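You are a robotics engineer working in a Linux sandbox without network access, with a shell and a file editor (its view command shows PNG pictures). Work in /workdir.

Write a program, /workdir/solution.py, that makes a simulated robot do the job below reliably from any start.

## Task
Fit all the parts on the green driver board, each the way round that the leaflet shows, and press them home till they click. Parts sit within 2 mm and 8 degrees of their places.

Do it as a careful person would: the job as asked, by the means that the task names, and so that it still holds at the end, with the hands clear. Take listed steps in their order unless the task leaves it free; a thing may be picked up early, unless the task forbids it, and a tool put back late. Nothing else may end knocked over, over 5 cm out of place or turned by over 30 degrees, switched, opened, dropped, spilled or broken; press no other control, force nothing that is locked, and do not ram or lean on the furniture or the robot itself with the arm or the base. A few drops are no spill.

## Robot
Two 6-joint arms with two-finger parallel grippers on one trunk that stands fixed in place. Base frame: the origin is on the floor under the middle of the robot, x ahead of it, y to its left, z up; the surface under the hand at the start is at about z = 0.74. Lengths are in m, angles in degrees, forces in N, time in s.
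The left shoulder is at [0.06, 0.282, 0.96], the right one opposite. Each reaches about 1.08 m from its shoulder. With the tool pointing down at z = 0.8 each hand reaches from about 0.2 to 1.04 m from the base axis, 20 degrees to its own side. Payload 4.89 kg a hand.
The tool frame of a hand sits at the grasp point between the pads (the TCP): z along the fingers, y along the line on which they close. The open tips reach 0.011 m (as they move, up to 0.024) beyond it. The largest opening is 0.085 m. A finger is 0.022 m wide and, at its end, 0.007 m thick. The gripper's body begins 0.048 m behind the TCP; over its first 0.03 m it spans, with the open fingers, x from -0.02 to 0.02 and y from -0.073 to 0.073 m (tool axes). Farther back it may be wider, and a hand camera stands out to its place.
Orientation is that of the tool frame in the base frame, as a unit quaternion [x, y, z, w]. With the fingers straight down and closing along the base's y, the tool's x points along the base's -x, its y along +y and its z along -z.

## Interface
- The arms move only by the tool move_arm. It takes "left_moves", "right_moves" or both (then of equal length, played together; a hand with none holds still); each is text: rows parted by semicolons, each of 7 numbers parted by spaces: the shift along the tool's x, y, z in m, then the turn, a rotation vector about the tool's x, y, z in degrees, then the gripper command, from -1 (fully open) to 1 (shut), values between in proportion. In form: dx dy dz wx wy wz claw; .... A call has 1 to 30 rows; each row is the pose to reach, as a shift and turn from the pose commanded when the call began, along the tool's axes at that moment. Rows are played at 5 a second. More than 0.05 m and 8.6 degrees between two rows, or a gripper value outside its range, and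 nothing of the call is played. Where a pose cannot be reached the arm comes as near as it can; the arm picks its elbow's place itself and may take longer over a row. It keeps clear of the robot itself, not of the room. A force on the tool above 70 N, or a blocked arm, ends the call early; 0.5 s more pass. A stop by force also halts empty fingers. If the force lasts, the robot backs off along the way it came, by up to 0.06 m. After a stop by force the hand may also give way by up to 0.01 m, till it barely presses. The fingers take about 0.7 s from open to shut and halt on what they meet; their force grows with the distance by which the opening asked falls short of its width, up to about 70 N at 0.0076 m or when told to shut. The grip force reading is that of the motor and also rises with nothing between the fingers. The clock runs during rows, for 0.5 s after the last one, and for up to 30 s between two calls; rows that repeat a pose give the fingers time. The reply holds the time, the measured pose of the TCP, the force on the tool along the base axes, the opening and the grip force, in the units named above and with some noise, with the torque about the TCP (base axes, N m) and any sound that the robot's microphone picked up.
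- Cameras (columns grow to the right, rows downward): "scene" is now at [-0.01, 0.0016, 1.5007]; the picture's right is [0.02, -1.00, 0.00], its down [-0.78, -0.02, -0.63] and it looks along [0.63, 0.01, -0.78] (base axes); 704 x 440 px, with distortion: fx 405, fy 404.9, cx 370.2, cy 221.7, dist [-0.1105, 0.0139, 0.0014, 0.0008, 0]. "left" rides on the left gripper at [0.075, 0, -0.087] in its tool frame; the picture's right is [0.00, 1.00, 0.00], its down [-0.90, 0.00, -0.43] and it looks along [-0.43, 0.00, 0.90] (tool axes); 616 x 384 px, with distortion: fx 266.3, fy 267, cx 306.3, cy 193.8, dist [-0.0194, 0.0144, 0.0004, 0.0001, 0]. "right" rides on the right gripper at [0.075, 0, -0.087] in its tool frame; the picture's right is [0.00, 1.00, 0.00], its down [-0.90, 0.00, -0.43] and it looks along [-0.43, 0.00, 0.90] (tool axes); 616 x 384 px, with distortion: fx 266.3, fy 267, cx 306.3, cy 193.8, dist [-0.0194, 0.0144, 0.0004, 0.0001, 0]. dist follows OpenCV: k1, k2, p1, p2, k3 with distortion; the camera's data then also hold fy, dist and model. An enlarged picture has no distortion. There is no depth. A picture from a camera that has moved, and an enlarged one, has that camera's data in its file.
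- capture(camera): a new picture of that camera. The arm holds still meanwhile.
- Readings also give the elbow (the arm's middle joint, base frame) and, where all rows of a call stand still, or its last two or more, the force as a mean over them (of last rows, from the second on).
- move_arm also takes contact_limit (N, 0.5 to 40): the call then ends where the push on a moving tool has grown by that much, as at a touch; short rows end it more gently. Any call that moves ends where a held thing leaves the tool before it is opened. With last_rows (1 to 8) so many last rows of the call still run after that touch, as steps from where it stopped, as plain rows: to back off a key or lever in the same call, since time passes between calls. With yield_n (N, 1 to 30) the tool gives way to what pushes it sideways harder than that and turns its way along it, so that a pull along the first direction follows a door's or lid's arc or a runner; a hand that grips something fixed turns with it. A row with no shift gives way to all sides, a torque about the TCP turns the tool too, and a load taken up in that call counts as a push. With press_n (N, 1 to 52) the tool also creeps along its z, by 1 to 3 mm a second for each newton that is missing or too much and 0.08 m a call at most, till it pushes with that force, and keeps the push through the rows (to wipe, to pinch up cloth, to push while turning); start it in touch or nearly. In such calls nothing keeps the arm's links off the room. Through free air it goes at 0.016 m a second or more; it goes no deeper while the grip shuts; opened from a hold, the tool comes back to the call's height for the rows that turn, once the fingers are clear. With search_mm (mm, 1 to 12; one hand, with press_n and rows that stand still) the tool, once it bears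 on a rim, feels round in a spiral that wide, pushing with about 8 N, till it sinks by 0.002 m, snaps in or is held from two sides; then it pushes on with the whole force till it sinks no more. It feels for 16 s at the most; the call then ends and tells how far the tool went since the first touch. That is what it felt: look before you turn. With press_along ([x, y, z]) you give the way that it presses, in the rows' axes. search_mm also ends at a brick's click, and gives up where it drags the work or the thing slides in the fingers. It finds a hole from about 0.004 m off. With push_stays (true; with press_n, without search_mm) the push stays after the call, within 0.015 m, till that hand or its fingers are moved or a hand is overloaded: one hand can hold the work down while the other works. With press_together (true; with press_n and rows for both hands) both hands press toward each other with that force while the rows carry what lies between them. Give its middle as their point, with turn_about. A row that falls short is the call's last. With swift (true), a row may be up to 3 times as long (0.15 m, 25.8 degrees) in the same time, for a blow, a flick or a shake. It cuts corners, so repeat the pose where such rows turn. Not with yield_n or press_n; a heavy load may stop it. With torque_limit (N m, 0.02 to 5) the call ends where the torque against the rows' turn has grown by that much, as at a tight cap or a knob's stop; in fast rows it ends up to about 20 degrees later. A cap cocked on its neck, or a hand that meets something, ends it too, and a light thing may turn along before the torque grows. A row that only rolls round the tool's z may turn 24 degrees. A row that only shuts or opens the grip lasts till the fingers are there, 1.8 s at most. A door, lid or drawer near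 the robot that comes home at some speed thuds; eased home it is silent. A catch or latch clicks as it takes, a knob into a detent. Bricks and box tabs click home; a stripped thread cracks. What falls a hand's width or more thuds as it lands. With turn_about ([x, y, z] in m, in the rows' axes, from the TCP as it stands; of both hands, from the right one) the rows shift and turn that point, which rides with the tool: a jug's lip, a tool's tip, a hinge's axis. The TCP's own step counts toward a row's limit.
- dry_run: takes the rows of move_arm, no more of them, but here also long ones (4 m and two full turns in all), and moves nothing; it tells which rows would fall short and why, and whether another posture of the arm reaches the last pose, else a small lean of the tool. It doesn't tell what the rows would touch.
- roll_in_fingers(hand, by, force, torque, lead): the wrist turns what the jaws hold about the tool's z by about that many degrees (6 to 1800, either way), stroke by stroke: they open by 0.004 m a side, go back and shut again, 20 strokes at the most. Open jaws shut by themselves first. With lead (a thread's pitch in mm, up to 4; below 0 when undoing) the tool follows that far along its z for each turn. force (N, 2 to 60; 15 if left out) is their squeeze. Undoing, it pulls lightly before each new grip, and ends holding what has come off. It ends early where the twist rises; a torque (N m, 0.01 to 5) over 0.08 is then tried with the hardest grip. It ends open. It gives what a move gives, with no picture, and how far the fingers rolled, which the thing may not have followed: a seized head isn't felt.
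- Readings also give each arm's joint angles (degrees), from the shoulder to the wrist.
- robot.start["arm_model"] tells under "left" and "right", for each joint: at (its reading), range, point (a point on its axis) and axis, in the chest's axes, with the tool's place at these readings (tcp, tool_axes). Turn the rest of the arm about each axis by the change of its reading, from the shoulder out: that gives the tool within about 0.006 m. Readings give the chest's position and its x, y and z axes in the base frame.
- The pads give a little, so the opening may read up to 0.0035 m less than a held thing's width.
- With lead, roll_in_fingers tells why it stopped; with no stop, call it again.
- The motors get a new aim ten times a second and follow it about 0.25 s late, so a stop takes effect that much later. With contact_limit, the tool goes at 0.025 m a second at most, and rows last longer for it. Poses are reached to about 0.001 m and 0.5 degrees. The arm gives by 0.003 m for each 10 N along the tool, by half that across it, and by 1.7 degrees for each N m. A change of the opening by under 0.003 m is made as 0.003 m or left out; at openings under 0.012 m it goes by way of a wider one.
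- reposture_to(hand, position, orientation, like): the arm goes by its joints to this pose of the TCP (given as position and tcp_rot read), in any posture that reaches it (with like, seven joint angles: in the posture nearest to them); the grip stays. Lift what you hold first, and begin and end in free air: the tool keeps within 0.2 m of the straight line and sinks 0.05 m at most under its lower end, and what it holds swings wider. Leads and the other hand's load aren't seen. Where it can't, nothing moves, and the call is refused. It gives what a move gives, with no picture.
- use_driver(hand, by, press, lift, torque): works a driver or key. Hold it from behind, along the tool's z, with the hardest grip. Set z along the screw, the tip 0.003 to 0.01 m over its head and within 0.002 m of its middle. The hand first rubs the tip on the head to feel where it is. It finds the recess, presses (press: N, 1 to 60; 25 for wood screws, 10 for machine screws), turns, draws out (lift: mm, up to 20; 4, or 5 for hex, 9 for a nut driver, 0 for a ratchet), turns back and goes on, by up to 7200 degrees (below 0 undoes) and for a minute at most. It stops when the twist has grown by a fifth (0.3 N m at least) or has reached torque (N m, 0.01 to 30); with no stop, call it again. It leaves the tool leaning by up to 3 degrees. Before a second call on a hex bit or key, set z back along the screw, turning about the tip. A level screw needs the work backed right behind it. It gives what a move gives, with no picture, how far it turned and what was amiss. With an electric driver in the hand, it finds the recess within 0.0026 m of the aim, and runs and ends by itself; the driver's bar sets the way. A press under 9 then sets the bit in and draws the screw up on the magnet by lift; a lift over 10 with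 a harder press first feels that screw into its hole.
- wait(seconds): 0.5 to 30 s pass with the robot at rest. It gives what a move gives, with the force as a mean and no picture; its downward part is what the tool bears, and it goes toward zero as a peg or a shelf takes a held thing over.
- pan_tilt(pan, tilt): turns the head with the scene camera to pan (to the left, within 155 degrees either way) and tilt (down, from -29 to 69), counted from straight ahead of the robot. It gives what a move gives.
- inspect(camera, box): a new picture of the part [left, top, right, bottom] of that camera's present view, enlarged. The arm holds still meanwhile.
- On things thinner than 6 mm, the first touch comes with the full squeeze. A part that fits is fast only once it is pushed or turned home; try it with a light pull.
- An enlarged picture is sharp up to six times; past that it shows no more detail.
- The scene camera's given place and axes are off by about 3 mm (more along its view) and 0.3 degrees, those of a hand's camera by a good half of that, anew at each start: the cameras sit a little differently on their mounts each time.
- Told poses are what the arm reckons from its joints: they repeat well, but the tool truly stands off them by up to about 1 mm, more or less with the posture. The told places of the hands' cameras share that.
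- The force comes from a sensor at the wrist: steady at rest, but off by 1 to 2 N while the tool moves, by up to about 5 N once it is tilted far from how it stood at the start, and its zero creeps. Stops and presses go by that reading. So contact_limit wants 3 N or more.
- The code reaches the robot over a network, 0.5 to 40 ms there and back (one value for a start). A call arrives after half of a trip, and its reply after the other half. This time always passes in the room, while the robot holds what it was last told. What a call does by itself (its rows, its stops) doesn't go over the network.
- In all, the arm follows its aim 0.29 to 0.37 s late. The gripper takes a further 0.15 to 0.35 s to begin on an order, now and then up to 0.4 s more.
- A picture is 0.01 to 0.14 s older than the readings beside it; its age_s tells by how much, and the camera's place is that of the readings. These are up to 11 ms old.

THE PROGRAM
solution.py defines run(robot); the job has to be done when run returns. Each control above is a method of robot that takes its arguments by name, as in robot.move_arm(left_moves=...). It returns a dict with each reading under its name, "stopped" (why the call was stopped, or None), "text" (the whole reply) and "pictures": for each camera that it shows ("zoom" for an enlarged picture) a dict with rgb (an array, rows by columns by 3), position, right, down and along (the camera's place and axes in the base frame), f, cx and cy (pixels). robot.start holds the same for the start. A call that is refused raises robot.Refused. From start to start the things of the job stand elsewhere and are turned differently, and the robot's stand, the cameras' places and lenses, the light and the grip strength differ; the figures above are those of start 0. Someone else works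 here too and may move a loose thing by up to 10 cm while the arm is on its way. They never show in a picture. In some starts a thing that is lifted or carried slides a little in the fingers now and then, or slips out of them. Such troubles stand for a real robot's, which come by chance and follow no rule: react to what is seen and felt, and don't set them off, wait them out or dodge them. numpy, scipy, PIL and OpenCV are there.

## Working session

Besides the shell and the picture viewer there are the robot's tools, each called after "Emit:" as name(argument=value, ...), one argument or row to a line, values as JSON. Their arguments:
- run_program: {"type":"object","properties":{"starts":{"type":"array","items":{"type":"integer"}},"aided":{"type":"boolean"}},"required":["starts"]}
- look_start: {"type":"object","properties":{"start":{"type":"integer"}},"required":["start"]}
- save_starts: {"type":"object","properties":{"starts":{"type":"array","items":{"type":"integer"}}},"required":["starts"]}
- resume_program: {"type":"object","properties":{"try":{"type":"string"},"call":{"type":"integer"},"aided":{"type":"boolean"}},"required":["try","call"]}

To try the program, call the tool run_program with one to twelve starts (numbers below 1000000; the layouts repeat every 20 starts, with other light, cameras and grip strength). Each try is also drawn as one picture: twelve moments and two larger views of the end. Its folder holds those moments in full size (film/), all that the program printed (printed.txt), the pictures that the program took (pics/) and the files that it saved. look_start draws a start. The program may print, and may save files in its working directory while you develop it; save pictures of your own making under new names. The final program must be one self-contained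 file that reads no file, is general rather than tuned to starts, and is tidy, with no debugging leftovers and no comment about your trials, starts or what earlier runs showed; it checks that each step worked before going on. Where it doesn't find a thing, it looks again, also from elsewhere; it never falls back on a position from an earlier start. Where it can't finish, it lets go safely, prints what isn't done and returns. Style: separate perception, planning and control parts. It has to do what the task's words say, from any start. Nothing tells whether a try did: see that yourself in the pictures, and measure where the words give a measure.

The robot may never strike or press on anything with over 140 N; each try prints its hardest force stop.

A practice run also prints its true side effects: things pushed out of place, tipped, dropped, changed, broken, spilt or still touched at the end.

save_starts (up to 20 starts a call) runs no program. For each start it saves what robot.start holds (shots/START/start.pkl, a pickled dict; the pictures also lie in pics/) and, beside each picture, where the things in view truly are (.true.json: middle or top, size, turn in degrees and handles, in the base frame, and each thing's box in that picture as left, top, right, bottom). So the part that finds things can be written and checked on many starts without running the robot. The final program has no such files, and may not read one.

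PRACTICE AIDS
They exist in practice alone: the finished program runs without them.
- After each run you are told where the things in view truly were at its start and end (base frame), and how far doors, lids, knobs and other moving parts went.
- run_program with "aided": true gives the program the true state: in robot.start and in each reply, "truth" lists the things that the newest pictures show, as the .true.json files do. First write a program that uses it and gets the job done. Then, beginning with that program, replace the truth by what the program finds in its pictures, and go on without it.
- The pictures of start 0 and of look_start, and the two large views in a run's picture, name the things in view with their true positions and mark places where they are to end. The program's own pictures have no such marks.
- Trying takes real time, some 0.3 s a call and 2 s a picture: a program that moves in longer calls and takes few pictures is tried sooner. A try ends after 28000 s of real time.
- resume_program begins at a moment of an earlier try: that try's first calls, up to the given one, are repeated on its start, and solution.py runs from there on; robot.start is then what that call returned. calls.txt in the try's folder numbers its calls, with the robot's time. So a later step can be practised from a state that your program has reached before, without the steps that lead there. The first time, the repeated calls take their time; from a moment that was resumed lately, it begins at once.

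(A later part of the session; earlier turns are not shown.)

Emit:
run_program(
  starts=[1,4,7,8,10,12,13,15,17,18],
  aided=true,
)

```text
start 1: the program ran to its end; ended at 75 s after 82 calls; force stops 0; side effects: none; picture: runs/008_start1/film.png
truly, at the start (base frame, m): red driver module middle [0.737, -0.08, 0.755], turned -48.0 degrees; red driver module middle [0.781, -0.05, 0.755], turned -94.0 degrees; red driver module middle [0.656, -0.166, 0.755], turned 85.0 degrees; blue relay middle [0.774, 0.231, 0.756], turned 178.0 degrees; blue relay middle [0.733, 0.329, 0.756], turned 115.0 degrees; yellow blade fuse middle [0.786, 0.369, 0.75], turned -21.0 degrees; green terminal plug middle [0.661, -0.098, 0.754], turned 143.0 degrees; green terminal plug middle [0.764, 0.006, 0.754], turned -122.0 degrees; green terminal plug middle [0.788, -0.128, 0.754], turned -143.0 degrees; orange terminal plug middle [0.789, 0.295, 0.753], turned 40.0 degrees; teal t-shirt middle [0.655, 0.579, 0.779], its own corners (two of the hem, then the upper outer ends) [[0.65, 0.498, 0.746], [0.632, 0.574, 0.745], [0.753, 0.595, 0.745], [0.582, 0.518, 0.747]], the middle of its top edge [0.708, 0.671, 0.746], 17% lying open; white basket middle [0.665, 0.57, 0.78], turned 0.0 degrees; folded teal t-shirt middle [0.665, -0.337, 0.771], turned -89.0 degrees; folded teal t-shirt middle [0.668, -0.333, 0.75], turned -91.0 degrees; green driver board middle [0.66, 0.105, 0.767], turned -90.0 degrees; grey work board middle [0.66, 0.105, 0.747], turned -90.0 degrees
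truly, at the end (base frame, m): controller module middle [0.472, 0.087, 0.746], turned -111.0 degrees; red driver module middle [0.737, -0.08, 0.755], turned -48.0 degrees; red driver module middle [0.781, -0.05, 0.755], turned -94.0 degrees; red driver module middle [0.656, -0.166, 0.755], turned 85.0 degrees; display module middle [0.419, 0.133, 0.746], turned 97.0 degrees; blue relay middle [0.774, 0.231, 0.756], turned 178.0 degrees; blue relay middle [0.733, 0.329, 0.756], turned 115.0 degrees; yellow blade fuse middle [0.786, 0.369, 0.75], turned -21.0 degrees; green terminal plug middle [0.661, -0.098, 0.754], turned 143.0 degrees; green terminal plug middle [0.764, 0.006, 0.754], turned -122.0 degrees; green terminal plug middle [0.788, -0.128, 0.754], turned -143.0 degrees; orange terminal plug middle [0.789, 0.295, 0.753], turned 40.0 degrees; black knob middle [0.503, -0.06, 0.755], turned 69.0 degrees; black knob middle [0.49, 0.026, 0.747], turned 21.0 degrees; green driver board middle [0.66, 0.105, 0.767], turned -90.0 degrees; grey work board middle [0.66, 0.105, 0.747], turned -90.0 degrees
begin 1798472329.5203424
end 1798472464.443476 134.92313432693481 14

start 4: the program ran to its end; ended at 75 s after 82 calls; force stops 0; side effects: none; picture: runs/008_start4/film.png
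truly, at the start (base frame, m): controller module middle [0.576, 0.179, 0.746], turned -76.0 degrees; red driver module middle [0.873, -0.064, 0.755], turned 15.0 degrees; red driver module middle [0.895, -0.12, 0.755], turned 25.0 degrees; red driver module middle [0.749, -0.287, 0.755], turned -114.0 degrees; display module middle [0.543, 0.12, 0.746], turned -15.0 degrees; blue relay middle [0.809, 0.152, 0.756], turned 136.0 degrees; blue relay middle [0.828, 0.233, 0.756], turned -118.0 degrees; yellow blade fuse middle [0.714, 0.27, 0.75], turned -80.0 degrees; green terminal plug middle [0.863, -0.199, 0.754], turned -171.0 degrees; green terminal plug middle [0.779, -0.22, 0.754], turned -45.0 degrees; orange terminal plug middle [0.867, 0.058, 0.753], turned -83.0 degrees; black knob middle [0.654, 0.022, 0.755], turned -71.0 degrees; black knob middle [0.648, -0.264, 0.755], turned 6.0 degrees; teal t-shirt middle [0.755, 0.479, 0.779], its own corners (two of the hem, then the upper outer ends) [[0.75, 0.398, 0.746], [0.732, 0.474, 0.745], [0.853, 0.495, 0.745], [0.682, 0.418, 0.747]], the middle of its top edge [0.808, 0.571, 0.746], 17% lying open; white basket middle [0.765, 0.47, 0.78], turned 0.0 degrees; green driver board middle [0.76, 0.005, 0.767], turned -90.0 degrees
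truly, at the end (base frame, m): controller module middle [0.576, 0.179, 0.746], turned -76.0 degrees; red driver module middle [0.873, -0.064, 0.755], turned 15.0 degrees; red driver module middle [0.895, -0.12, 0.755], turned 25.0 degrees; red driver module middle [0.749, -0.287, 0.755], turned -114.0 degrees; display module middle [0.543, 0.12, 0.746], turned -15.0 degrees; blue relay middle [0.809, 0.152, 0.756], turned 136.0 degrees; blue relay middle [0.828, 0.233, 0.756], turned -118.0 degrees; yellow blade fuse middle [0.714, 0.27, 0.75], turned -80.0 degrees; green terminal plug middle [0.863, -0.199, 0.754], turned -171.0 degrees; green terminal plug middle [0.779, -0.22, 0.754], turned -45.0 degrees; orange terminal plug middle [0.867, 0.058, 0.753], turned -83.0 degrees; black knob middle [0.654, 0.022, 0.755], turned -71.0 degrees; black knob middle [0.648, -0.264, 0.755], turned 6.0 degrees; folded teal t-shirt middle [0.765, -0.437, 0.771], turned -89.0 degrees; folded teal t-shirt middle [0.768, -0.433, 0.75], turned -91.0 degrees; green driver board middle [0.76, 0.005, 0.767], turned -90.0 degrees
begin 1798472369.4483294
end 1798472492.717946 123.2696168422699 14

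start 7: the program ran to its end; ended at 79 s after 82 calls; force stops 0; side effects: none; picture: runs/008_start7/film.png
truly, at the start (base frame, m): controller module middle [0.531, 0.085, 0.755], turned -101.0 degrees; red driver module middle [0.635, -0.084, 0.755], turned 75.0 degrees; red driver module middle [0.761, -0.039, 0.755], turned 93.0 degrees; red driver module middle [0.762, -0.171, 0.755], turned 146.0 degrees; blue relay middle [0.796, 0.249, 0.756], turned -26.0 degrees; blue relay middle [0.776, 0.373, 0.756], turned -5.0 degrees; yellow blade fuse middle [0.742, 0.339, 0.75], turned -113.0 degrees; green terminal plug middle [0.79, 0.072, 0.754], turned 69.0 degrees; green terminal plug middle [0.792, 0.015, 0.754], turned -93.0 degrees; green terminal plug middle [0.799, -0.154, 0.754], turned -117.0 degrees; orange terminal plug middle [0.777, 0.176, 0.753], turned 138.0 degrees; black knob middle [0.528, -0.035, 0.755], turned 123.0 degrees; black knob middle [0.451, -0.162, 0.748], turned -105.0 degrees; teal t-shirt middle [0.655, 0.579, 0.779], its own corners (two of the hem, then the upper outer ends) [[0.65, 0.498, 0.746], [0.632, 0.574, 0.745], [0.753, 0.595, 0.745], [0.582, 0.518, 0.747]], the middle of its top edge [0.708, 0.671, 0.746], 17% lying open; white basket middle [0.665, 0.57, 0.78], turned 0.0 degrees; folded teal t-shirt middle [0.665, -0.337, 0.771], turned -89.0 degrees
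truly, at the end (base frame, m): controller module middle [0.547, 0.154, 0.755], turned -99.0 degrees; red driver module middle [0.635, -0.084, 0.755], turned 75.0 degrees; red driver module middle [0.761, -0.039, 0.755], turned 93.0 degrees; red driver module middle [0.762, -0.171, 0.755], turned 146.0 degrees; blue relay middle [0.796, 0.249, 0.756], turned -26.0 degrees; blue relay middle [0.776, 0.373, 0.756], turned -5.0 degrees; yellow blade fuse middle [0.742, 0.339, 0.75], turned -113.0 degrees; green terminal plug middle [0.79, 0.072, 0.754], turned 69.0 degrees; green terminal plug middle [0.799, -0.154, 0.754], turned -117.0 degrees; black knob middle [0.528, -0.035, 0.755], turned 123.0 degrees; black knob middle [0.451, -0.162, 0.748], turned -105.0 degrees; folded teal t-shirt middle [0.665, -0.337, 0.771], turned -89.0 degrees; folded teal t-shirt middle [0.668, -0.333, 0.75], turned -91.0 degrees; teal t-shirt middle [0.655, 0.579, 0.779], its own corners (two of the hem, then the upper outer ends) [[0.65, 0.498, 0.746], [0.632, 0.574, 0.745], [0.753, 0.595, 0.745], [0.582, 0.518, 0.747]], the middle of its top edge [0.708, 0.671, 0.746], 17% lying open; white basket middle [0.665, 0.57, 0.78], turned 0.0 degrees; green driver board middle [0.66, 0.105, 0.767], turned -90.0 degrees
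begin 1798472373.435311
end 1798472506.9516225 133.51631212234497 14

start 8: the program ran to its end; ended at 75 s after 82 calls; force stops 0; side effects: none; picture: runs/008_start8/film.png
truly, at the start (base frame, m): controller module middle [0.564, 0.233, 0.755], turned -115.0 degrees; red driver module middle [0.695, -0.055, 0.759], turned -90.0 degrees; red driver module middle [0.857, -0.161, 0.755], turned 118.0 degrees; display module middle [0.595, 0.397, 0.754], turned -15.0 degrees; blue relay middle [0.801, 0.278, 0.756], turned 59.0 degrees; blue relay middle [0.801, 0.391, 0.756], turned 172.0 degrees; yellow blade fuse middle [0.786, 0.334, 0.75], turned -48.0 degrees; green terminal plug middle [0.812, -0.106, 0.754], turned 96.0 degrees; green terminal plug middle [0.82, 0.084, 0.754], turned 79.0 degrees; green terminal plug middle [0.726, -0.137, 0.754], turned 161.0 degrees; orange terminal plug middle [0.834, 0.288, 0.753], turned -16.0 degrees; black knob middle [0.602, 0.032, 0.755], turned 42.0 degrees; black knob middle [0.609, -0.111, 0.755], turned -166.0 degrees; folded teal t-shirt middle [0.715, -0.337, 0.771], turned -89.0 degrees; folded teal t-shirt middle [0.718, -0.333, 0.75], turned -91.0 degrees; green driver board middle [0.71, 0.105, 0.767], turned -90.0 degrees
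truly, at the end (base frame, m): controller module middle [0.564, 0.233, 0.755], turned -115.0 degrees; red driver module middle [0.695, -0.055, 0.759], turned -90.0 degrees; red driver module middle [0.837, 0.163, 0.755], turned 161.0 degrees; red driver module middle [0.857, -0.161, 0.755], turned 118.0 degrees; display module middle [0.595, 0.397, 0.754], turned -15.0 degrees; blue relay middle [0.801, 0.278, 0.756], turned 59.0 degrees; blue relay middle [0.801, 0.391, 0.756], turned 172.0 degrees; yellow blade fuse middle [0.786, 0.334, 0.75], turned -48.0 degrees; green terminal plug middle [0.812, -0.106, 0.754], turned 96.0 degrees; green terminal plug middle [0.82, 0.084, 0.754], turned 79.0 degrees; green terminal plug middle [0.726, -0.137, 0.754], turned 161.0 degrees; orange terminal plug middle [0.834, 0.288, 0.753], turned -16.0 degrees; black knob middle [0.602, 0.032, 0.755], turned 42.0 degrees; black knob middle [0.609, -0.111, 0.755], turned -166.0 degrees; folded teal t-shirt middle [0.715, -0.337, 0.771], turned -89.0 degrees; green driver board middle [0.71, 0.105, 0.767], turned -90.0 degrees
begin 1798472331.5740824
end 1798472464.5900373 133.01595544815063 14

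start 10: the program ran to its end; ended at 74 s after 82 calls; force stops 0; side effects: none; picture: runs/008_start10/film.png
truly, at the start (base frame, m): controller module middle [0.622, 0.099, 0.755], turned 123.0 degrees; red driver module middle [0.753, -0.248, 0.755], turned -79.0 degrees; red driver module middle [0.793, -0.198, 0.755], turned -176.0 degrees; red driver module middle [0.712, -0.283, 0.755], turned -178.0 degrees; display module middle [0.586, 0.239, 0.749], turned 37.0 degrees; blue relay middle [0.896, -0.086, 0.756], turned -91.0 degrees; blue relay middle [0.712, 0.212, 0.756], turned 0.0 degrees; yellow blade fuse middle [0.776, 0.256, 0.75], turned -99.0 degrees; green terminal plug middle [0.893, -0.252, 0.754], turned 41.0 degrees; green terminal plug middle [0.898, 0.026, 0.754], turned -76.0 degrees; green terminal plug middle [0.797, -0.317, 0.754], turned 45.0 degrees; orange terminal plug middle [0.708, 0.135, 0.753], turned -174.0 degrees; black knob middle [0.645, -0.104, 0.755], turned 1.0 degrees; black knob middle [0.541, -0.024, 0.747], turned -123.0 degrees; green driver board middle [0.76, -0.045, 0.767], turned -90.0 degrees; grey work board middle [0.76, -0.045, 0.747], turned -90.0 degrees
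truly, at the end (base frame, m): controller module middle [0.622, 0.099, 0.755], turned 123.0 degrees; red driver module middle [0.753, -0.248, 0.755], turned -79.0 degrees; red driver module middle [0.793, -0.198, 0.755], turned -176.0 degrees; red driver module middle [0.712, -0.283, 0.755], turned -178.0 degrees; blue relay middle [0.896, -0.086, 0.756], turned -91.0 degrees; blue relay middle [0.712, 0.212, 0.756], turned 0.0 degrees; yellow blade fuse middle [0.776, 0.256, 0.75], turned -99.0 degrees; green terminal plug middle [0.893, -0.252, 0.754], turned 41.0 degrees; green terminal plug middle [0.898, 0.026, 0.754], turned -76.0 degrees; green terminal plug middle [0.797, -0.317, 0.754], turned 45.0 degrees; orange terminal plug middle [0.708, 0.135, 0.753], turned -174.0 degrees; black knob middle [0.645, -0.104, 0.755], turned 1.0 degrees; driver board leaflet middle [1.028, -0.045, 0.873], turned -90.0 degrees; green driver board middle [0.76, -0.045, 0.767], turned -90.0 degrees; grey work board middle [0.76, -0.045, 0.747], turned -90.0 degrees; teal t-shirt middle [0.755, 0.429, 0.779], its own corners (two of the hem, then the upper outer ends) [[0.75, 0.348, 0.746], [0.732, 0.424, 0.745], [0.853, 0.445, 0.745], [0.682, 0.368, 0.747]], the middle of its top edge [0.808, 0.521, 0.746], 17% lying open
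begin 1798472350.9302034
end 1798472472.4426801 121.5124773979187 14

start 12: the program ran to its end; ended at 72 s after 82 calls; force stops 0; side effects: none; picture: runs/008_start12/film.png
truly, at the start (base frame, m): controller module middle [0.485, 0.246, 0.755], turned -71.0 degrees; red driver module middle [0.633, -0.052, 0.755], turned 4.0 degrees; red driver module middle [0.59, -0.07, 0.755], turned -7.0 degrees; red driver module middle [0.595, -0.159, 0.759], turned -90.0 degrees; display module middle [0.456, 0.324, 0.753], turned -67.0 degrees; blue relay middle [0.627, 0.275, 0.756], turned -94.0 degrees; blue relay middle [0.692, 0.382, 0.756], turned -153.0 degrees; yellow blade fuse middle [0.546, 0.422, 0.747], turned 94.0 degrees; green terminal plug middle [0.735, -0.078, 0.754], turned -88.0 degrees; green terminal plug middle [0.738, -0.114, 0.754], turned 127.0 degrees; green terminal plug middle [0.576, -0.117, 0.754], turned 55.0 degrees; orange terminal plug middle [0.739, 0.32, 0.753], turned -35.0 degrees; black knob middle [0.407, 0.132, 0.748], turned -83.0 degrees; black knob middle [0.484, -0.181, 0.755], turned -25.0 degrees; folded teal t-shirt middle [0.615, -0.337, 0.771], turned -89.0 degrees; folded teal t-shirt middle [0.618, -0.333, 0.75], turned -91.0 degrees
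truly, at the end (base frame, m): controller module middle [0.485, 0.246, 0.755], turned -71.0 degrees; red driver module middle [0.633, -0.052, 0.755], turned 4.0 degrees; red driver module middle [0.59, -0.07, 0.755], turned -7.0 degrees; red driver module middle [0.595, -0.159, 0.759], turned -90.0 degrees; display module middle [0.456, 0.324, 0.753], turned -67.0 degrees; blue relay middle [0.627, 0.275, 0.756], turned -94.0 degrees; blue relay middle [0.692, 0.382, 0.756], turned -153.0 degrees; green terminal plug middle [0.735, -0.078, 0.754], turned -88.0 degrees; green terminal plug middle [0.738, -0.114, 0.754], turned 127.0 degrees; green terminal plug middle [0.576, -0.117, 0.754], turned 55.0 degrees; orange terminal plug middle [0.739, 0.32, 0.753], turned -35.0 degrees; black knob middle [0.484, -0.181, 0.755], turned -25.0 degrees; green driver board middle [0.61, 0.105, 0.767], turned -90.0 degrees; grey work board middle [0.61, 0.105, 0.747], turned -90.0 degrees; driver board leaflet middle [0.879, 0.172, 0.873], turned -90.0 degrees; folded teal t-shirt middle [0.615, -0.337, 0.771], turned -89.0 degrees
begin 1798472350.8869402
end 1798472507.198728 156.31178879737854 14

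start 13: the program ran to its end; ended at 80 s after 82 calls; force stops 0; side effects: none; picture: runs/008_start13/film.png
truly, at the start (base frame, m): controller module middle [0.495, 0.006, 0.753], turned -2.0 degrees; red driver module middle [0.774, -0.111, 0.755], turned 106.0 degrees; red driver module middle [0.594, -0.203, 0.755], turned -92.0 degrees; red driver module middle [0.801, -0.248, 0.755], turned 138.0 degrees; display module middle [0.498, 0.292, 0.753], turned -34.0 degrees; blue relay middle [0.773, 0.139, 0.756], turned 56.0 degrees; blue relay middle [0.742, 0.295, 0.756], turned -123.0 degrees; yellow blade fuse middle [0.721, 0.245, 0.75], turned -79.0 degrees; green terminal plug middle [0.741, -0.171, 0.754], turned 16.0 degrees; green terminal plug middle [0.799, -0.209, 0.754], turned -28.0 degrees; green terminal plug middle [0.761, -0.264, 0.754], turned -136.0 degrees; orange terminal plug middle [0.594, 0.184, 0.753], turned -49.0 degrees; black knob middle [0.546, -0.182, 0.755], turned -57.0 degrees; black knob middle [0.545, -0.276, 0.755], turned -62.0 degrees; folded teal t-shirt middle [0.666, -0.437, 0.771], turned -89.0 degrees; folded teal t-shirt middle [0.668, -0.433, 0.75], turned -91.0 degrees
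truly, at the end (base frame, m): controller module middle [0.495, 0.006, 0.753], turned -2.0 degrees; red driver module middle [0.774, -0.111, 0.755], turned 106.0 degrees; red driver module middle [0.594, -0.203, 0.755], turned -92.0 degrees; red driver module middle [0.801, -0.248, 0.755], turned 138.0 degrees; blue relay middle [0.773, 0.139, 0.756], turned 56.0 degrees; blue relay middle [0.742, 0.295, 0.756], turned -123.0 degrees; yellow blade fuse middle [0.721, 0.245, 0.75], turned -79.0 degrees; green terminal plug middle [0.741, -0.171, 0.754], turned 16.0 degrees; green terminal plug middle [0.799, -0.209, 0.754], turned -28.0 degrees; green terminal plug middle [0.761, -0.264, 0.754], turned -136.0 degrees; orange terminal plug middle [0.594, 0.184, 0.753], turned -49.0 degrees; black knob middle [0.546, -0.182, 0.755], turned -57.0 degrees; black knob middle [0.545, -0.276, 0.755], turned -62.0 degrees; folded teal t-shirt middle [0.666, -0.437, 0.771], turned -89.0 degrees; folded teal t-shirt middle [0.668, -0.433, 0.75], turned -91.0 degrees; teal t-shirt middle [0.655, 0.479, 0.779], its own corners (two of the hem, then the upper outer ends) [[0.65, 0.399, 0.746], [0.632, 0.474, 0.745], [0.753, 0.496, 0.745], [0.582, 0.418, 0.747]], the middle of its top edge [0.708, 0.571, 0.746], 17% lying open
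begin 1798472331.243598
end 1798472471.0801868 139.83658981323242 14

start 15: the program ran to its end; ended at 76 s after 82 calls; force stops 0; side effects: none; picture: runs/008_start15/film.png
truly, at the start (base frame, m): controller module middle [0.534, 0.115, 0.755], turned 33.0 degrees; red driver module middle [0.791, -0.09, 0.755], turned 102.0 degrees; red driver module middle [0.691, -0.155, 0.755], turned -1.0 degrees; red driver module middle [0.623, -0.275, 0.755], turned 57.0 degrees; display module middle [0.575, 0.319, 0.75], turned -144.0 degrees; blue relay middle [0.659, 0.217, 0.756], turned 18.0 degrees; blue relay middle [0.718, 0.244, 0.756], turned -151.0 degrees; yellow blade fuse middle [0.651, 0.322, 0.747], turned 83.0 degrees; green terminal plug middle [0.657, -0.153, 0.754], turned -164.0 degrees; green terminal plug middle [0.6, -0.162, 0.754], turned 152.0 degrees; green terminal plug middle [0.614, -0.23, 0.754], turned 16.0 degrees; orange terminal plug middle [0.783, 0.123, 0.753], turned 80.0 degrees; black knob middle [0.559, -0.198, 0.755], turned 28.0 degrees; black knob middle [0.509, -0.238, 0.755], turned 180.0 degrees; folded teal t-shirt middle [0.665, -0.437, 0.771], turned -89.0 degrees; green driver board middle [0.66, 0.005, 0.767], turned -90.0 degrees
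truly, at the end (base frame, m): controller module middle [0.534, 0.115, 0.755], turned 33.0 degrees; red driver module middle [0.791, -0.09, 0.755], turned 102.0 degrees; red driver module middle [0.691, -0.155, 0.755], turned -1.0 degrees; red driver module middle [0.623, -0.275, 0.755], turned 57.0 degrees; blue relay middle [0.659, 0.217, 0.756], turned 18.0 degrees; blue relay middle [0.718, 0.244, 0.756], turned -151.0 degrees; yellow blade fuse middle [0.651, 0.322, 0.747], turned 83.0 degrees; green terminal plug middle [0.657, -0.153, 0.754], turned -164.0 degrees; green terminal plug middle [0.6, -0.162, 0.754], turned 152.0 degrees; green terminal plug middle [0.614, -0.23, 0.754], turned 16.0 degrees; orange terminal plug middle [0.783, 0.123, 0.753], turned 80.0 degrees; black knob middle [0.559, -0.198, 0.755], turned 28.0 degrees; black knob middle [0.509, -0.238, 0.755], turned 180.0 degrees; driver board leaflet middle [0.928, 0.005, 0.873], turned -90.0 degrees; green driver board middle [0.66, 0.005, 0.767], turned -90.0 degrees; grey work board middle [0.66, 0.005, 0.747], turned -90.0 degrees
begin 1798472330.0871272
end 1798472486.8561618 156.7690351009369 14

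start 17: the program ran to its end; ended at 74 s after 82 calls; force stops 0; side effects: none; picture: runs/008_start17/film.png
truly, at the start (base frame, m): controller module middle [0.501, 0.156, 0.755], turned 30.0 degrees; red driver module middle [0.54, -0.219, 0.755], turned 114.0 degrees; red driver module middle [0.749, -0.038, 0.755], turned 46.0 degrees; red driver module middle [0.618, -0.332, 0.755], turned -94.0 degrees; blue relay middle [0.722, 0.166, 0.756], turned 50.0 degrees; blue relay middle [0.589, 0.275, 0.751], turned 90.0 degrees; yellow blade fuse middle [0.686, 0.231, 0.75], turned -151.0 degrees; green terminal plug middle [0.695, -0.228, 0.754], turned -155.0 degrees; green terminal plug middle [0.582, -0.245, 0.754], turned 6.0 degrees; green terminal plug middle [0.703, -0.326, 0.754], turned 150.0 degrees; orange terminal plug middle [0.741, 0.107, 0.753], turned -125.0 degrees; black knob middle [0.488, -0.23, 0.755], turned 107.0 degrees; black knob middle [0.476, -0.314, 0.755], turned -10.0 degrees; folded teal t-shirt middle [0.616, -0.487, 0.771], turned -89.0 degrees; folded teal t-shirt middle [0.619, -0.483, 0.75], turned -91.0 degrees; green driver board middle [0.61, -0.045, 0.767], turned -90.0 degrees
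truly, at the end (base frame, m): controller module middle [0.501, 0.156, 0.755], turned 30.0 degrees; red driver module middle [0.54, -0.219, 0.755], turned 114.0 degrees; red driver module middle [0.749, -0.038, 0.755], turned 46.0 degrees; red driver module middle [0.618, -0.332, 0.755], turned -94.0 degrees; blue relay middle [0.722, 0.166, 0.756], turned 50.0 degrees; blue relay middle [0.589, 0.275, 0.751], turned 90.0 degrees; yellow blade fuse middle [0.686, 0.231, 0.75], turned -151.0 degrees; green terminal plug middle [0.695, -0.228, 0.754], turned -155.0 degrees; green terminal plug middle [0.582, -0.245, 0.754], turned 6.0 degrees; green terminal plug middle [0.703, -0.326, 0.754], turned 150.0 degrees; orange terminal plug middle [0.741, 0.107, 0.753], turned -125.0 degrees; black knob middle [0.488, -0.23, 0.755], turned 107.0 degrees; black knob middle [0.476, -0.314, 0.755], turned -10.0 degrees; green driver board middle [0.61, -0.045, 0.767], turned -90.0 degrees; grey work board middle [0.61, -0.045, 0.747], turned -90.0 degrees; driver board leaflet middle [0.878, -0.045, 0.873], turned -90.0 degrees
begin 1798472351.133787
end 1798472503.0061774 151.87239146232605 14

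start 18: the program ran to its end; ended at 74 s after 82 calls; force stops 0; side effects: none; picture: runs/008_start18/film.png
truly, at the start (base frame, m): controller module middle [0.486, 0.203, 0.755], turned -81.0 degrees; red driver module middle [0.638, -0.173, 0.755], turned 23.0 degrees; red driver module middle [0.739, -0.174, 0.755], turned 54.0 degrees; red driver module middle [0.549, -0.273, 0.755], turned 126.0 degrees; blue relay middle [0.634, 0.206, 0.756], turned 50.0 degrees; blue relay middle [0.72, 0.287, 0.756], turned -11.0 degrees; yellow blade fuse middle [0.732, 0.252, 0.75], turned -107.0 degrees; green terminal plug middle [0.698, -0.168, 0.754], turned -49.0 degrees; green terminal plug middle [0.734, -0.21, 0.754], turned 30.0 degrees; green terminal plug middle [0.635, -0.219, 0.754], turned 36.0 degrees; orange terminal plug middle [0.738, 0.057, 0.753], turned 71.0 degrees; black knob middle [0.506, -0.04, 0.755], turned -87.0 degrees; folded teal t-shirt middle [0.616, -0.437, 0.771], turned -89.0 degrees; folded teal t-shirt middle [0.618, -0.433, 0.75], turned -91.0 degrees; green driver board middle [0.61, 0.005, 0.767], turned -90.0 degrees; grey work board middle [0.61, 0.005, 0.747], turned -90.0 degrees
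truly, at the end (base frame, m): controller module middle [0.486, 0.203, 0.755], turned -81.0 degrees; red driver module middle [0.638, -0.173, 0.755], turned 23.0 degrees; red driver module middle [0.739, -0.174, 0.755], turned 54.0 degrees; red driver module middle [0.549, -0.273, 0.755], turned 126.0 degrees; blue relay middle [0.634, 0.206, 0.756], turned 50.0 degrees; blue relay middle [0.72, 0.287, 0.756], turned -11.0 degrees; yellow blade fuse middle [0.732, 0.252, 0.75], turned -107.0 degrees; green terminal plug middle [0.698, -0.168, 0.754], turned -49.0 degrees; green terminal plug middle [0.734, -0.21, 0.754], turned 30.0 degrees; green terminal plug middle [0.635, -0.219, 0.754], turned 36.0 degrees; orange terminal plug middle [0.738, 0.057, 0.753], turned 71.0 degrees; black knob middle [0.506, -0.04, 0.755], turned -87.0 degrees; driver board leaflet middle [0.887, -0.028, 0.873], turned -90.0 degrees; folded teal t-shirt middle [0.616, -0.437, 0.771], turned -89.0 degrees; teal t-shirt middle [0.605, 0.479, 0.779], its own corners (two of the hem, then the upper outer ends) [[0.6, 0.399, 0.746], [0.582, 0.474, 0.745], [0.703, 0.496, 0.745], [0.532, 0.418, 0.747]], the middle of its top edge [0.658, 0.571, 0.746], 17% lying open; folded teal t-shirt middle [0.618, -0.433, 0.75], turned -91.0 degrees
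begin 1798472351.6168902
end 1798472478.1037595 126.4868700504303 14
```

```bash
cd /workdir; for P in $(ls -d runs/008*); do cat $P/printed.txt | cut -c1-250; done; du -sh runs; df -h . | tail -1
```

```text
begin 1798472329.5203424
end 1798472464.443476 134.92313432693481 14
begin 1798472350.9302034
end 1798472472.4426801 121.5124773979187 14
begin 1798472350.8869402
end 1798472507.198728 156.31178879737854 14
begin 1798472331.243598
end 1798472471.0801868 139.83658981323242 14
begin 1798472330.0871272
end 1798472486.8561618 156.7690351009369 14
begin 1798472351.133787
end 1798472503.0061774 151.87239146232605 14
begin 1798472351.6168902
end 1798472478.1037595 126.4868700504303 14
begin 1798472369.4483294
end 1798472492.717946 123.2696168422699 14
begin 1798472373.435311
end 1798472506.9516225 133.51631212234497 14
begin 1798472331.5740824
end 1798472464.5900373 133.01595544815063 14
590M	runs
/dev/vda        252G  2.1G   80G   3% /
```

```bash
cd /workdir
cat > dev/data.py <<'EOF'
import pickle,glob,re
def load(s): return pickle.load(open(f'/workdir/runs/008_start{s}/data.pkl','rb'))
STARTS=[1,4,7,8,10,12,13,15,17,18]
EOF
python3 - <<'EOF'
import sys; sys.path.insert(0,'dev')
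from data import *
import cv2,numpy as np
d=load(17)
for e in d['log'][:20]: print(e['tag'] if isinstance(e['tag'],str) else e['tag']['name'],e['side'],e['pic']['rgb'].shape,e['pic']['f'],e['pic']['cx'],e['pic']['cy'])
rows=[]
for s in (4,12,17):
    d=load(s); z=[e for e in d['log'] if e['tag'] in ('surveyz0','surveyz1')]
    f=[e for e in d['log'] if e['tag']=='fingers']; b=[e for e in d['log'] if e['tag']=='board']
    rows.append(np.hstack([cv2.resize(e['pic']['rgb'][:,:,::-1],(460,288),interpolation=cv2.INTER_AREA) for e in (z[1],z[5],z[6],b[0])]))
rows.append(np.hstack([cv2.resize(e['pic']['rgb'][:,:,::-1],(460,288),interpolation=cv2.INTER_AREA) for e in f]))
cv2.imwrite('tmp/a.png',np.vstack(rows))
# nominal mount
from scipy.spatial.transform import Rotation as Rot
A=[];B=[]
for s in STARTS:
    for e in load(s)['log']:
        if e['tag'] in('fingers',):
            p=e['pic']; Rc=np.array([p['right'],p['down'],p['along']]).T
            A.append(e['R'].T@(p['position']-e['p'])); B.append(e['R'].T@Rc)
print(np.mean(A,0),np.std(A,0)); print(np.mean(B,0),np.degrees(np.arctan2(-np.mean(B,0)[0,2],np.mean(B,0)[2,2])))
EOF
```

```text
survey0 left (384, 616, 3) 266.3 306.3 193.8
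surveyz0 left (385, 616, 3) 495.5 570.8 325.0
surveyz0 left (385, 616, 3) 495.7 38.9 324.9
survey0 right (384, 616, 3) 266.3 306.3 193.8
surveyz0 right (385, 616, 3) 495.5 570.8 325.0
surveyz0 right (385, 616, 3) 495.7 38.9 324.9
fingers left (385, 616, 3) 1355.0 902.8 -106.9
fingers left (385, 616, 3) 1355.9 -299.2 -107.1
fingers right (385, 616, 3) 1355.0 902.8 -106.9
fingers right (385, 616, 3) 1355.9 -299.2 -107.1
survey1 left (384, 616, 3) 266.3 306.3 193.8
surveyz1 left (385, 616, 3) 495.5 570.8 325.0
surveyz1 left (385, 616, 3) 495.7 38.9 324.9
survey1 right (384, 616, 3) 266.3 306.3 193.8
surveyz1 right (385, 616, 3) 495.5 570.8 325.0
surveyz1 right (385, 616, 3) 495.7 38.9 324.9
board left (385, 616, 3) 636.4 303.9 369.6
board left (384, 616, 3) 266.3 306.3 193.8
red driver module left (385, 616, 3) 1462.9 309.7 136.5
red driver module left (385, 616, 3) 1462.9 315.0 142.0
[ 0.07503315 -0.00013101 -0.08701991] [0.00064524 0.00065754 0.00098132]
[[-2.30119720e-04 -9.02970349e-01 -4.29680608e-01]
 [ 9.99999670e-01 -1.32314221e-04 -2.65644040e-04]
 [ 1.90050390e-04 -4.29683067e-01  9.02970410e-01]] 25.447551655473976
```

View /workdir/tmp/a.png

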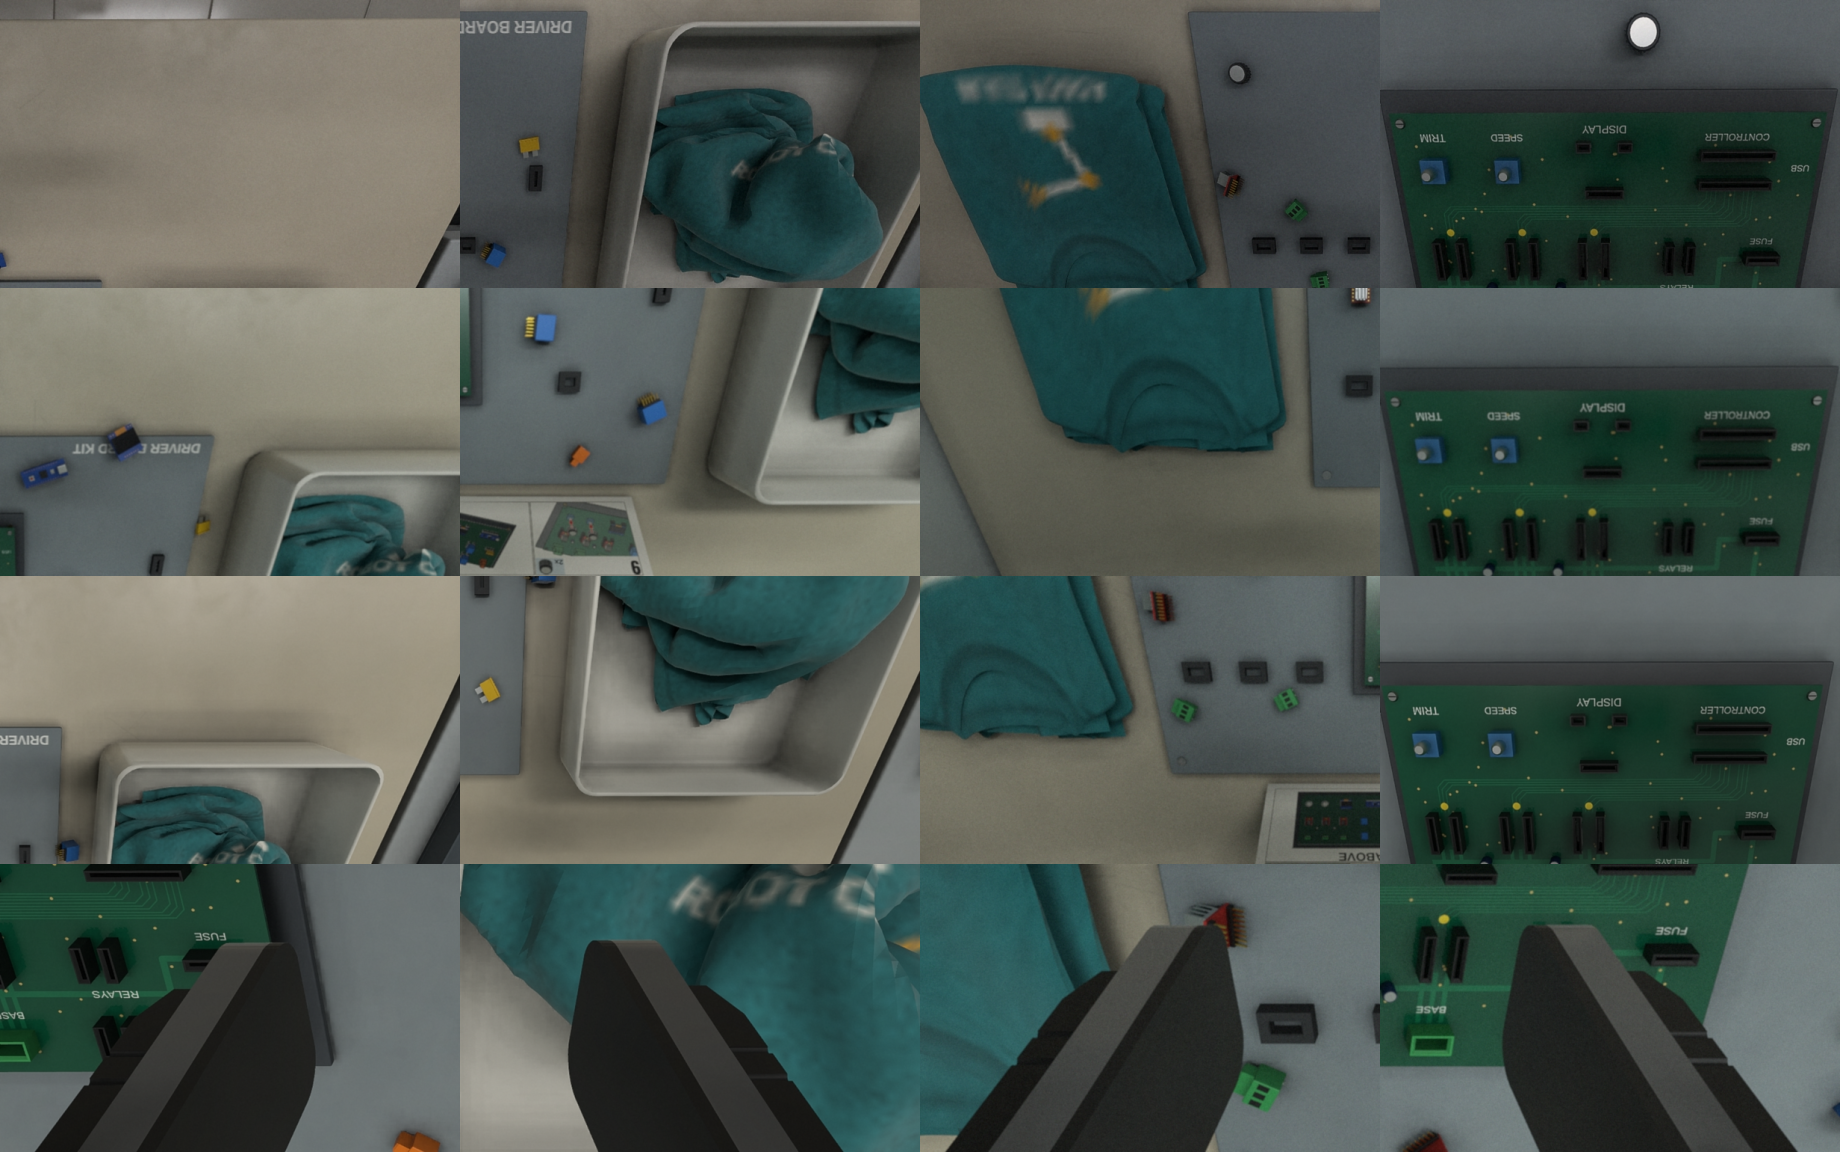

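```bash
mkdir -p /workdir/src && cd /workdir/src && cat > a_geometry.py <<'EOF'
"""Fit all the parts on the driver board, in the leaflet's order, and press each home.

Lengths are in mm and angles in degrees; only the Arm class talks metres to the robot.
A pose is a 4 x 4 matrix.  The board's frame has x to the right and y away as the leaflet
shows it, and z up from the table.  A part's frame is parallel to it when the part is fitted,
with z = 0 at the tips of its pins.
"""
import itertools
from dataclasses import dataclass, field

import cv2
import numpy as np
from scipy.spatial import ConvexHull
from scipy.spatial.transform import Rotation

cv2.setNumThreads(1)


# ======================================================================================
# Geometry
# ======================================================================================

X, Y, Z = np.eye(3)


def turn(axis, degrees):
    """Pose that turns about an axis through the origin."""
    pose = np.eye(4)
    pose[:3, :3] = cv2.Rodrigues(unit(axis) * np.radians(degrees))[0]
    return pose


def shift(*offset):
    pose = np.eye(4)
    pose[:3, 3] = np.hstack(offset)
    return pose


def frame(x_axis, y_axis, z_axis, origin=(0, 0, 0)):
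    pose = np.eye(4)
    pose[:3] = np.column_stack([x_axis, y_axis, z_axis, origin])
    return pose


def inverse(pose):
    back = np.eye(4)
    back[:3, :3] = pose[:3, :3].T
    back[:3, 3] = -pose[:3, :3].T @ pose[:3, 3]
    return back


def apply(pose, points):
    return np.asarray(points, float) @ pose[:3, :3].T + pose[:3, 3]


def unit(vector):
    vector = np.asarray(vector, float)
    return vector / max(np.linalg.norm(vector), 1e-12)


def angle_between(a, b):
    return float(np.degrees(np.arccos(np.clip(unit(a) @ unit(b), -1, 1))))


def turn_between(a, b):
    """Rotation vector that takes pose a to pose b, in a's axes."""
    return Rotation.from_matrix(a[:3, :3].T @ b[:3, :3]).as_rotvec(degrees=True)


def align(a, b):
    """The smallest turn that takes direction a to direction b."""
    axis = np.cross(a, b)
    if np.linalg.norm(axis) < 1e-9:
        axis = np.cross(a, X if abs(unit(a)[0]) < 0.9 else Y)
    return turn(axis, angle_between(a, b))


def about(point, pose):
    """The same turn, made about a point."""
    return shift(point) @ pose @ shift(-np.asarray(point, float))


def blend(a, b, share):
    """The pose that share of the way from a to b."""
    vector = turn_between(a, b)
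    pose = a @ turn(vector, np.linalg.norm(vector) * share)
    pose[:3, 3] = a[:3, 3] + (b[:3, 3] - a[:3, 3]) * share
    return pose


def ramp(value, low, high):
    return np.clip((value - low) / (high - low), 0, 1)
EOF
cat > b_shapes.py <<'EOF'


# ======================================================================================
# Shapes: the parts, the board and the fingers as unions of convex solids
# ======================================================================================

PALE, DARK, BLUE, RED, GREEN, ORANGE, YELLOW = range(7)
CORNERS = np.array(list(itertools.product((-0.5, 0.5), repeat=3)))


@dataclass
class Solid:
    points: np.ndarray
    colour: int
    rounding: float = 0.0

    @property
    def bounds(self):
        return np.array([self.points.min(0) - self.rounding, self.points.max(0) + self.rounding])


def block(colour, x, y, width, depth, bottom, top, rounding=0.0):
    size = np.array([width, depth, top - bottom]) - 2 * rounding
    return Solid(CORNERS * size + (x, y, (bottom + top) / 2), colour, rounding)


def disc(colour, x, y, diameter, bottom, top, rounding=0.0):
    angles = np.linspace(0, 2 * np.pi, 20, endpoint=False)
    radius = diameter / 2 - rounding
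    return Solid(np.array([(x + radius * np.cos(a), y + radius * np.sin(a), z)
                           for z in (bottom + rounding, top - rounding) for a in angles]), colour, rounding)


def header(x, y, count, along):
    """A row of pins under its black strip."""
    pins = [np.array([x, y, 0]) + along * 2.54 * (i - (count - 1) / 2) for i in range(count)]
    width, depth, _ = 2.5 + along * (2.54 * count - 2.5)
    return [block(DARK, x, y, width, depth, 6, 8.5)] + [block(YELLOW, *p[:2], 0.64, 0.64, 0, 6) for p in pins]


class Shape:
    """Solids that move together."""

    def __init__(self, solids):
        self.solids = solids
        self.points = np.vstack([s.points for s in solids])
        self.starts = np.cumsum([0] + [len(s.points) for s in solids])
        self.boxes = np.array([s.bounds for s in solids])
        self.colours = np.array([s.colour for s in solids])
        self.roundings = np.array([s.rounding for s in solids])
        self.slender = np.sort(self.boxes[:, 1] - self.boxes[:, 0])[:, 1] < 1.2
        self.low, self.high = self.boxes[:, 0].min(0), self.boxes[:, 1].max(0)
        self.middle = (self.low + self.high) / 2
        self.radius = np.linalg.norm(self.high - self.low) / 2
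        # Two solids are drawn in the order that the plane between them gives.
        gaps = self.boxes[None, :, 0] - self.boxes[:, None, 1]
        self.split_axis = np.maximum(gaps, gaps.transpose(1, 0, 2)).argmax(2)
        first, second = np.indices(self.split_axis.shape)
        self.split_below = gaps[first, second, self.split_axis] > gaps[second, first, self.split_axis]
        self.split_at = np.where(self.split_below, self.boxes[first, 1, self.split_axis],
                                 self.boxes[second, 1, self.split_axis])
EOF
cat > ../dev/params.py <<'EOF'
from lib import *
def controller(P):
    return [block(BLUE,P['bx'],0,P['bw'],P['bd'],8.5,P['bt'],0.2),*header(0,P['row'],14,X),*header(0,-P['row'],14,X),
        block(PALE,P['ux'],0,P['uw'],P['ud'],P['bt'],P['ut'],0.5),block(PALE,P['qx'],0,P['qw'],P['qw'],P['bt'],P['qt']),
        block(DARK,P['cx'],0,P['cw'],P['cw'],P['bt'],P['ct']),block(PALE,P['rx'],0,P['rw'],P['rw'],P['bt'],P['rt'])]
controller.P=dict(bx=-2,bw=45,bd=18,bt=10.1,row=7.62,ux=-21,uw=7.5,ud=7.6,ut=14,qx=-11,qw=3.4,qt=11,cx=-1.5,cw=7.5,ct=11.1,rx=10.5,rw=4.6,rt=11.6)
def driver(P):
    return [block(RED,0,0,P['bw'],P['bd'],8.5,P['bt'],0.2),*header(P['row'],0,8,Y),*header(-P['row'],0,8,Y),
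        block(PALE,0,P['hy'],P['hw'],P['hd'],P['bt'],P['ht']),disc(YELLOW,0,P['py'],P['pd'],P['bt'],P['pt'],0.3)]
driver.P=dict(bw=15.5,bd=20.5,bt=10.1,row=6.35,hy=3,hw=9.5,hd=11,ht=22,py=-7,pd=4.4,pt=12)
def display(P):
    return [block(BLUE,0,0,P['bw'],P['bd'],8.5,P['bt'],0.2),*header(0,P['y1'],7,X),*header(P['x2'],P['y2'],2,X),*header(-P['x2'],P['y2'],2,X),
        block(DARK,0,P['gy'],P['gw'],P['gd'],P['bt'],P['gt']),block(ORANGE,0,P['ty'],P['tw'],P['td'],P['bt'],P['tt'])]
display.P=dict(bw=28,bd=28,bt=10.1,y1=12.2,x2=11.2,y2=-12.2,gy=-1,gw=27,gd=17,gt=12,ty=-11.8,tw=12,td=4.4,tt=10.4)
def relay(P):
    return [block(BLUE,0,0,P['w'],P['d'],8.5,P['t'],0.5),*header(P['row'],0,6,Y),*header(-P['row'],0,6,Y)]
relay.P=dict(w=15.5,d=19,t=24,row=6.1)
def fuse(P):
    return [block(YELLOW,0,0,P['w'],P['d'],P['b'],P['m'],0.4),block(YELLOW,0,0,P['cw'],P['cd'],P['m'],P['t'],0.4),
        *[block(PALE,s*P['px'],0,P['pw'],0.8,0,P['b']) for s in (-1,1)]]
fuse.P=dict(w=18,d=4,b=6.5,m=16.7,cw=19,cd=5,t=18.7,px=4.6,pw=5.2)
def plug(P,n,c):
    xs=[(i-(n-1)/2)*P['pitch'] for i in range(n)]
    return [block(c,0,0,P['w'],P['d'],P['b'],P['t'],0.5),block(c,0,P['ty'],P['tw'],P['td'],0,P['b'],0.4),
        *[block(DARK,x,P['d']/2+0.02,P['ew'],0.04,P['eb'],P['et']) for x in xs],*[disc(PALE,x,P['sy'],P['sd'],P['t'],P['t']+0.2) for x in xs]]
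def green(P): return plug(P,3,GREEN)
green.P=dict(w=15.2,d=12,b=7,t=20,ty=0,tw=14,td=6.5,pitch=5.08,ew=3.4,eb=9.5,et=14.5,sy=-1,sd=3.4)
def orange(P): return plug(P,2,ORANGE)
orange.P=dict(green.P,w=10.2,tw=9)
def knob(P):
    return [disc(DARK,0,0,P['d'],0,P['m'],0.4),disc(DARK,0,0,P['d2'],P['m'],P['t'],0.4),disc(PALE,0,0,P['cd'],P['t'],P['t']+0.3)]
knob.P=dict(d=17,m=12,d2=15.6,t=14.7,cd=12.5)
ALL=dict(controller=controller,driver=driver,display=display,relay=relay,fuse=fuse,green=green,orange=orange,knob=knob)
NAMES={'controller module':'controller','red driver module':'driver','display module':'display','blue relay':'relay','yellow blade fuse':'fuse','green terminal plug':'green','orange terminal plug':'orange','black knob':'knob'}
EOF
cat > ../dev/lib.py <<'EOF'
import glob,os
for _f in sorted(glob.glob('/workdir/src/[a-z]_*.py')):
    exec(compile(open(_f).read(),_f,'exec'))
EOF
cd /workdir && python3 - <<'EOF'
import sys; sys.path.insert(0,'dev')
from data import *
import cv2,numpy as np
ims=[]
want=[(7,'black knob'),(12,'black knob'),(12,'yellow blade fuse'),(15,'yellow blade fuse'),(17,'blue relay'),(4,'controller module'),(13,'controller module'),(13,'display module'),(18,'display module'),(7,'display module'),(1,'black knob'),(8,'red driver module')]
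for s,n in want:
    d=load(s); es=[e for e in d['log'] if not isinstance(e['tag'],str) and e['tag']['name']==n]
    es.sort(key=lambda e:-abs(e['tag']['tilt']-(106 if 'red' in n else 90 if ('relay' in n) else 0)))
    for e in es[:2]:
        im=e['pic']['rgb'][::-1,::-1,::-1][:,116:500]; im=cv2.resize(im,(230,230),interpolation=cv2.INTER_AREA)
        cv2.putText(im,f"{s} t{e['tag']['tilt']}",(3,14),0,0.5,(0,255,255),1); ims.append(im)
cv2.imwrite('tmp/a.png',np.vstack([np.hstack(ims[i:i+8]) for i in range(0,24,8)]))
EOF
```

```text
(no output)
```

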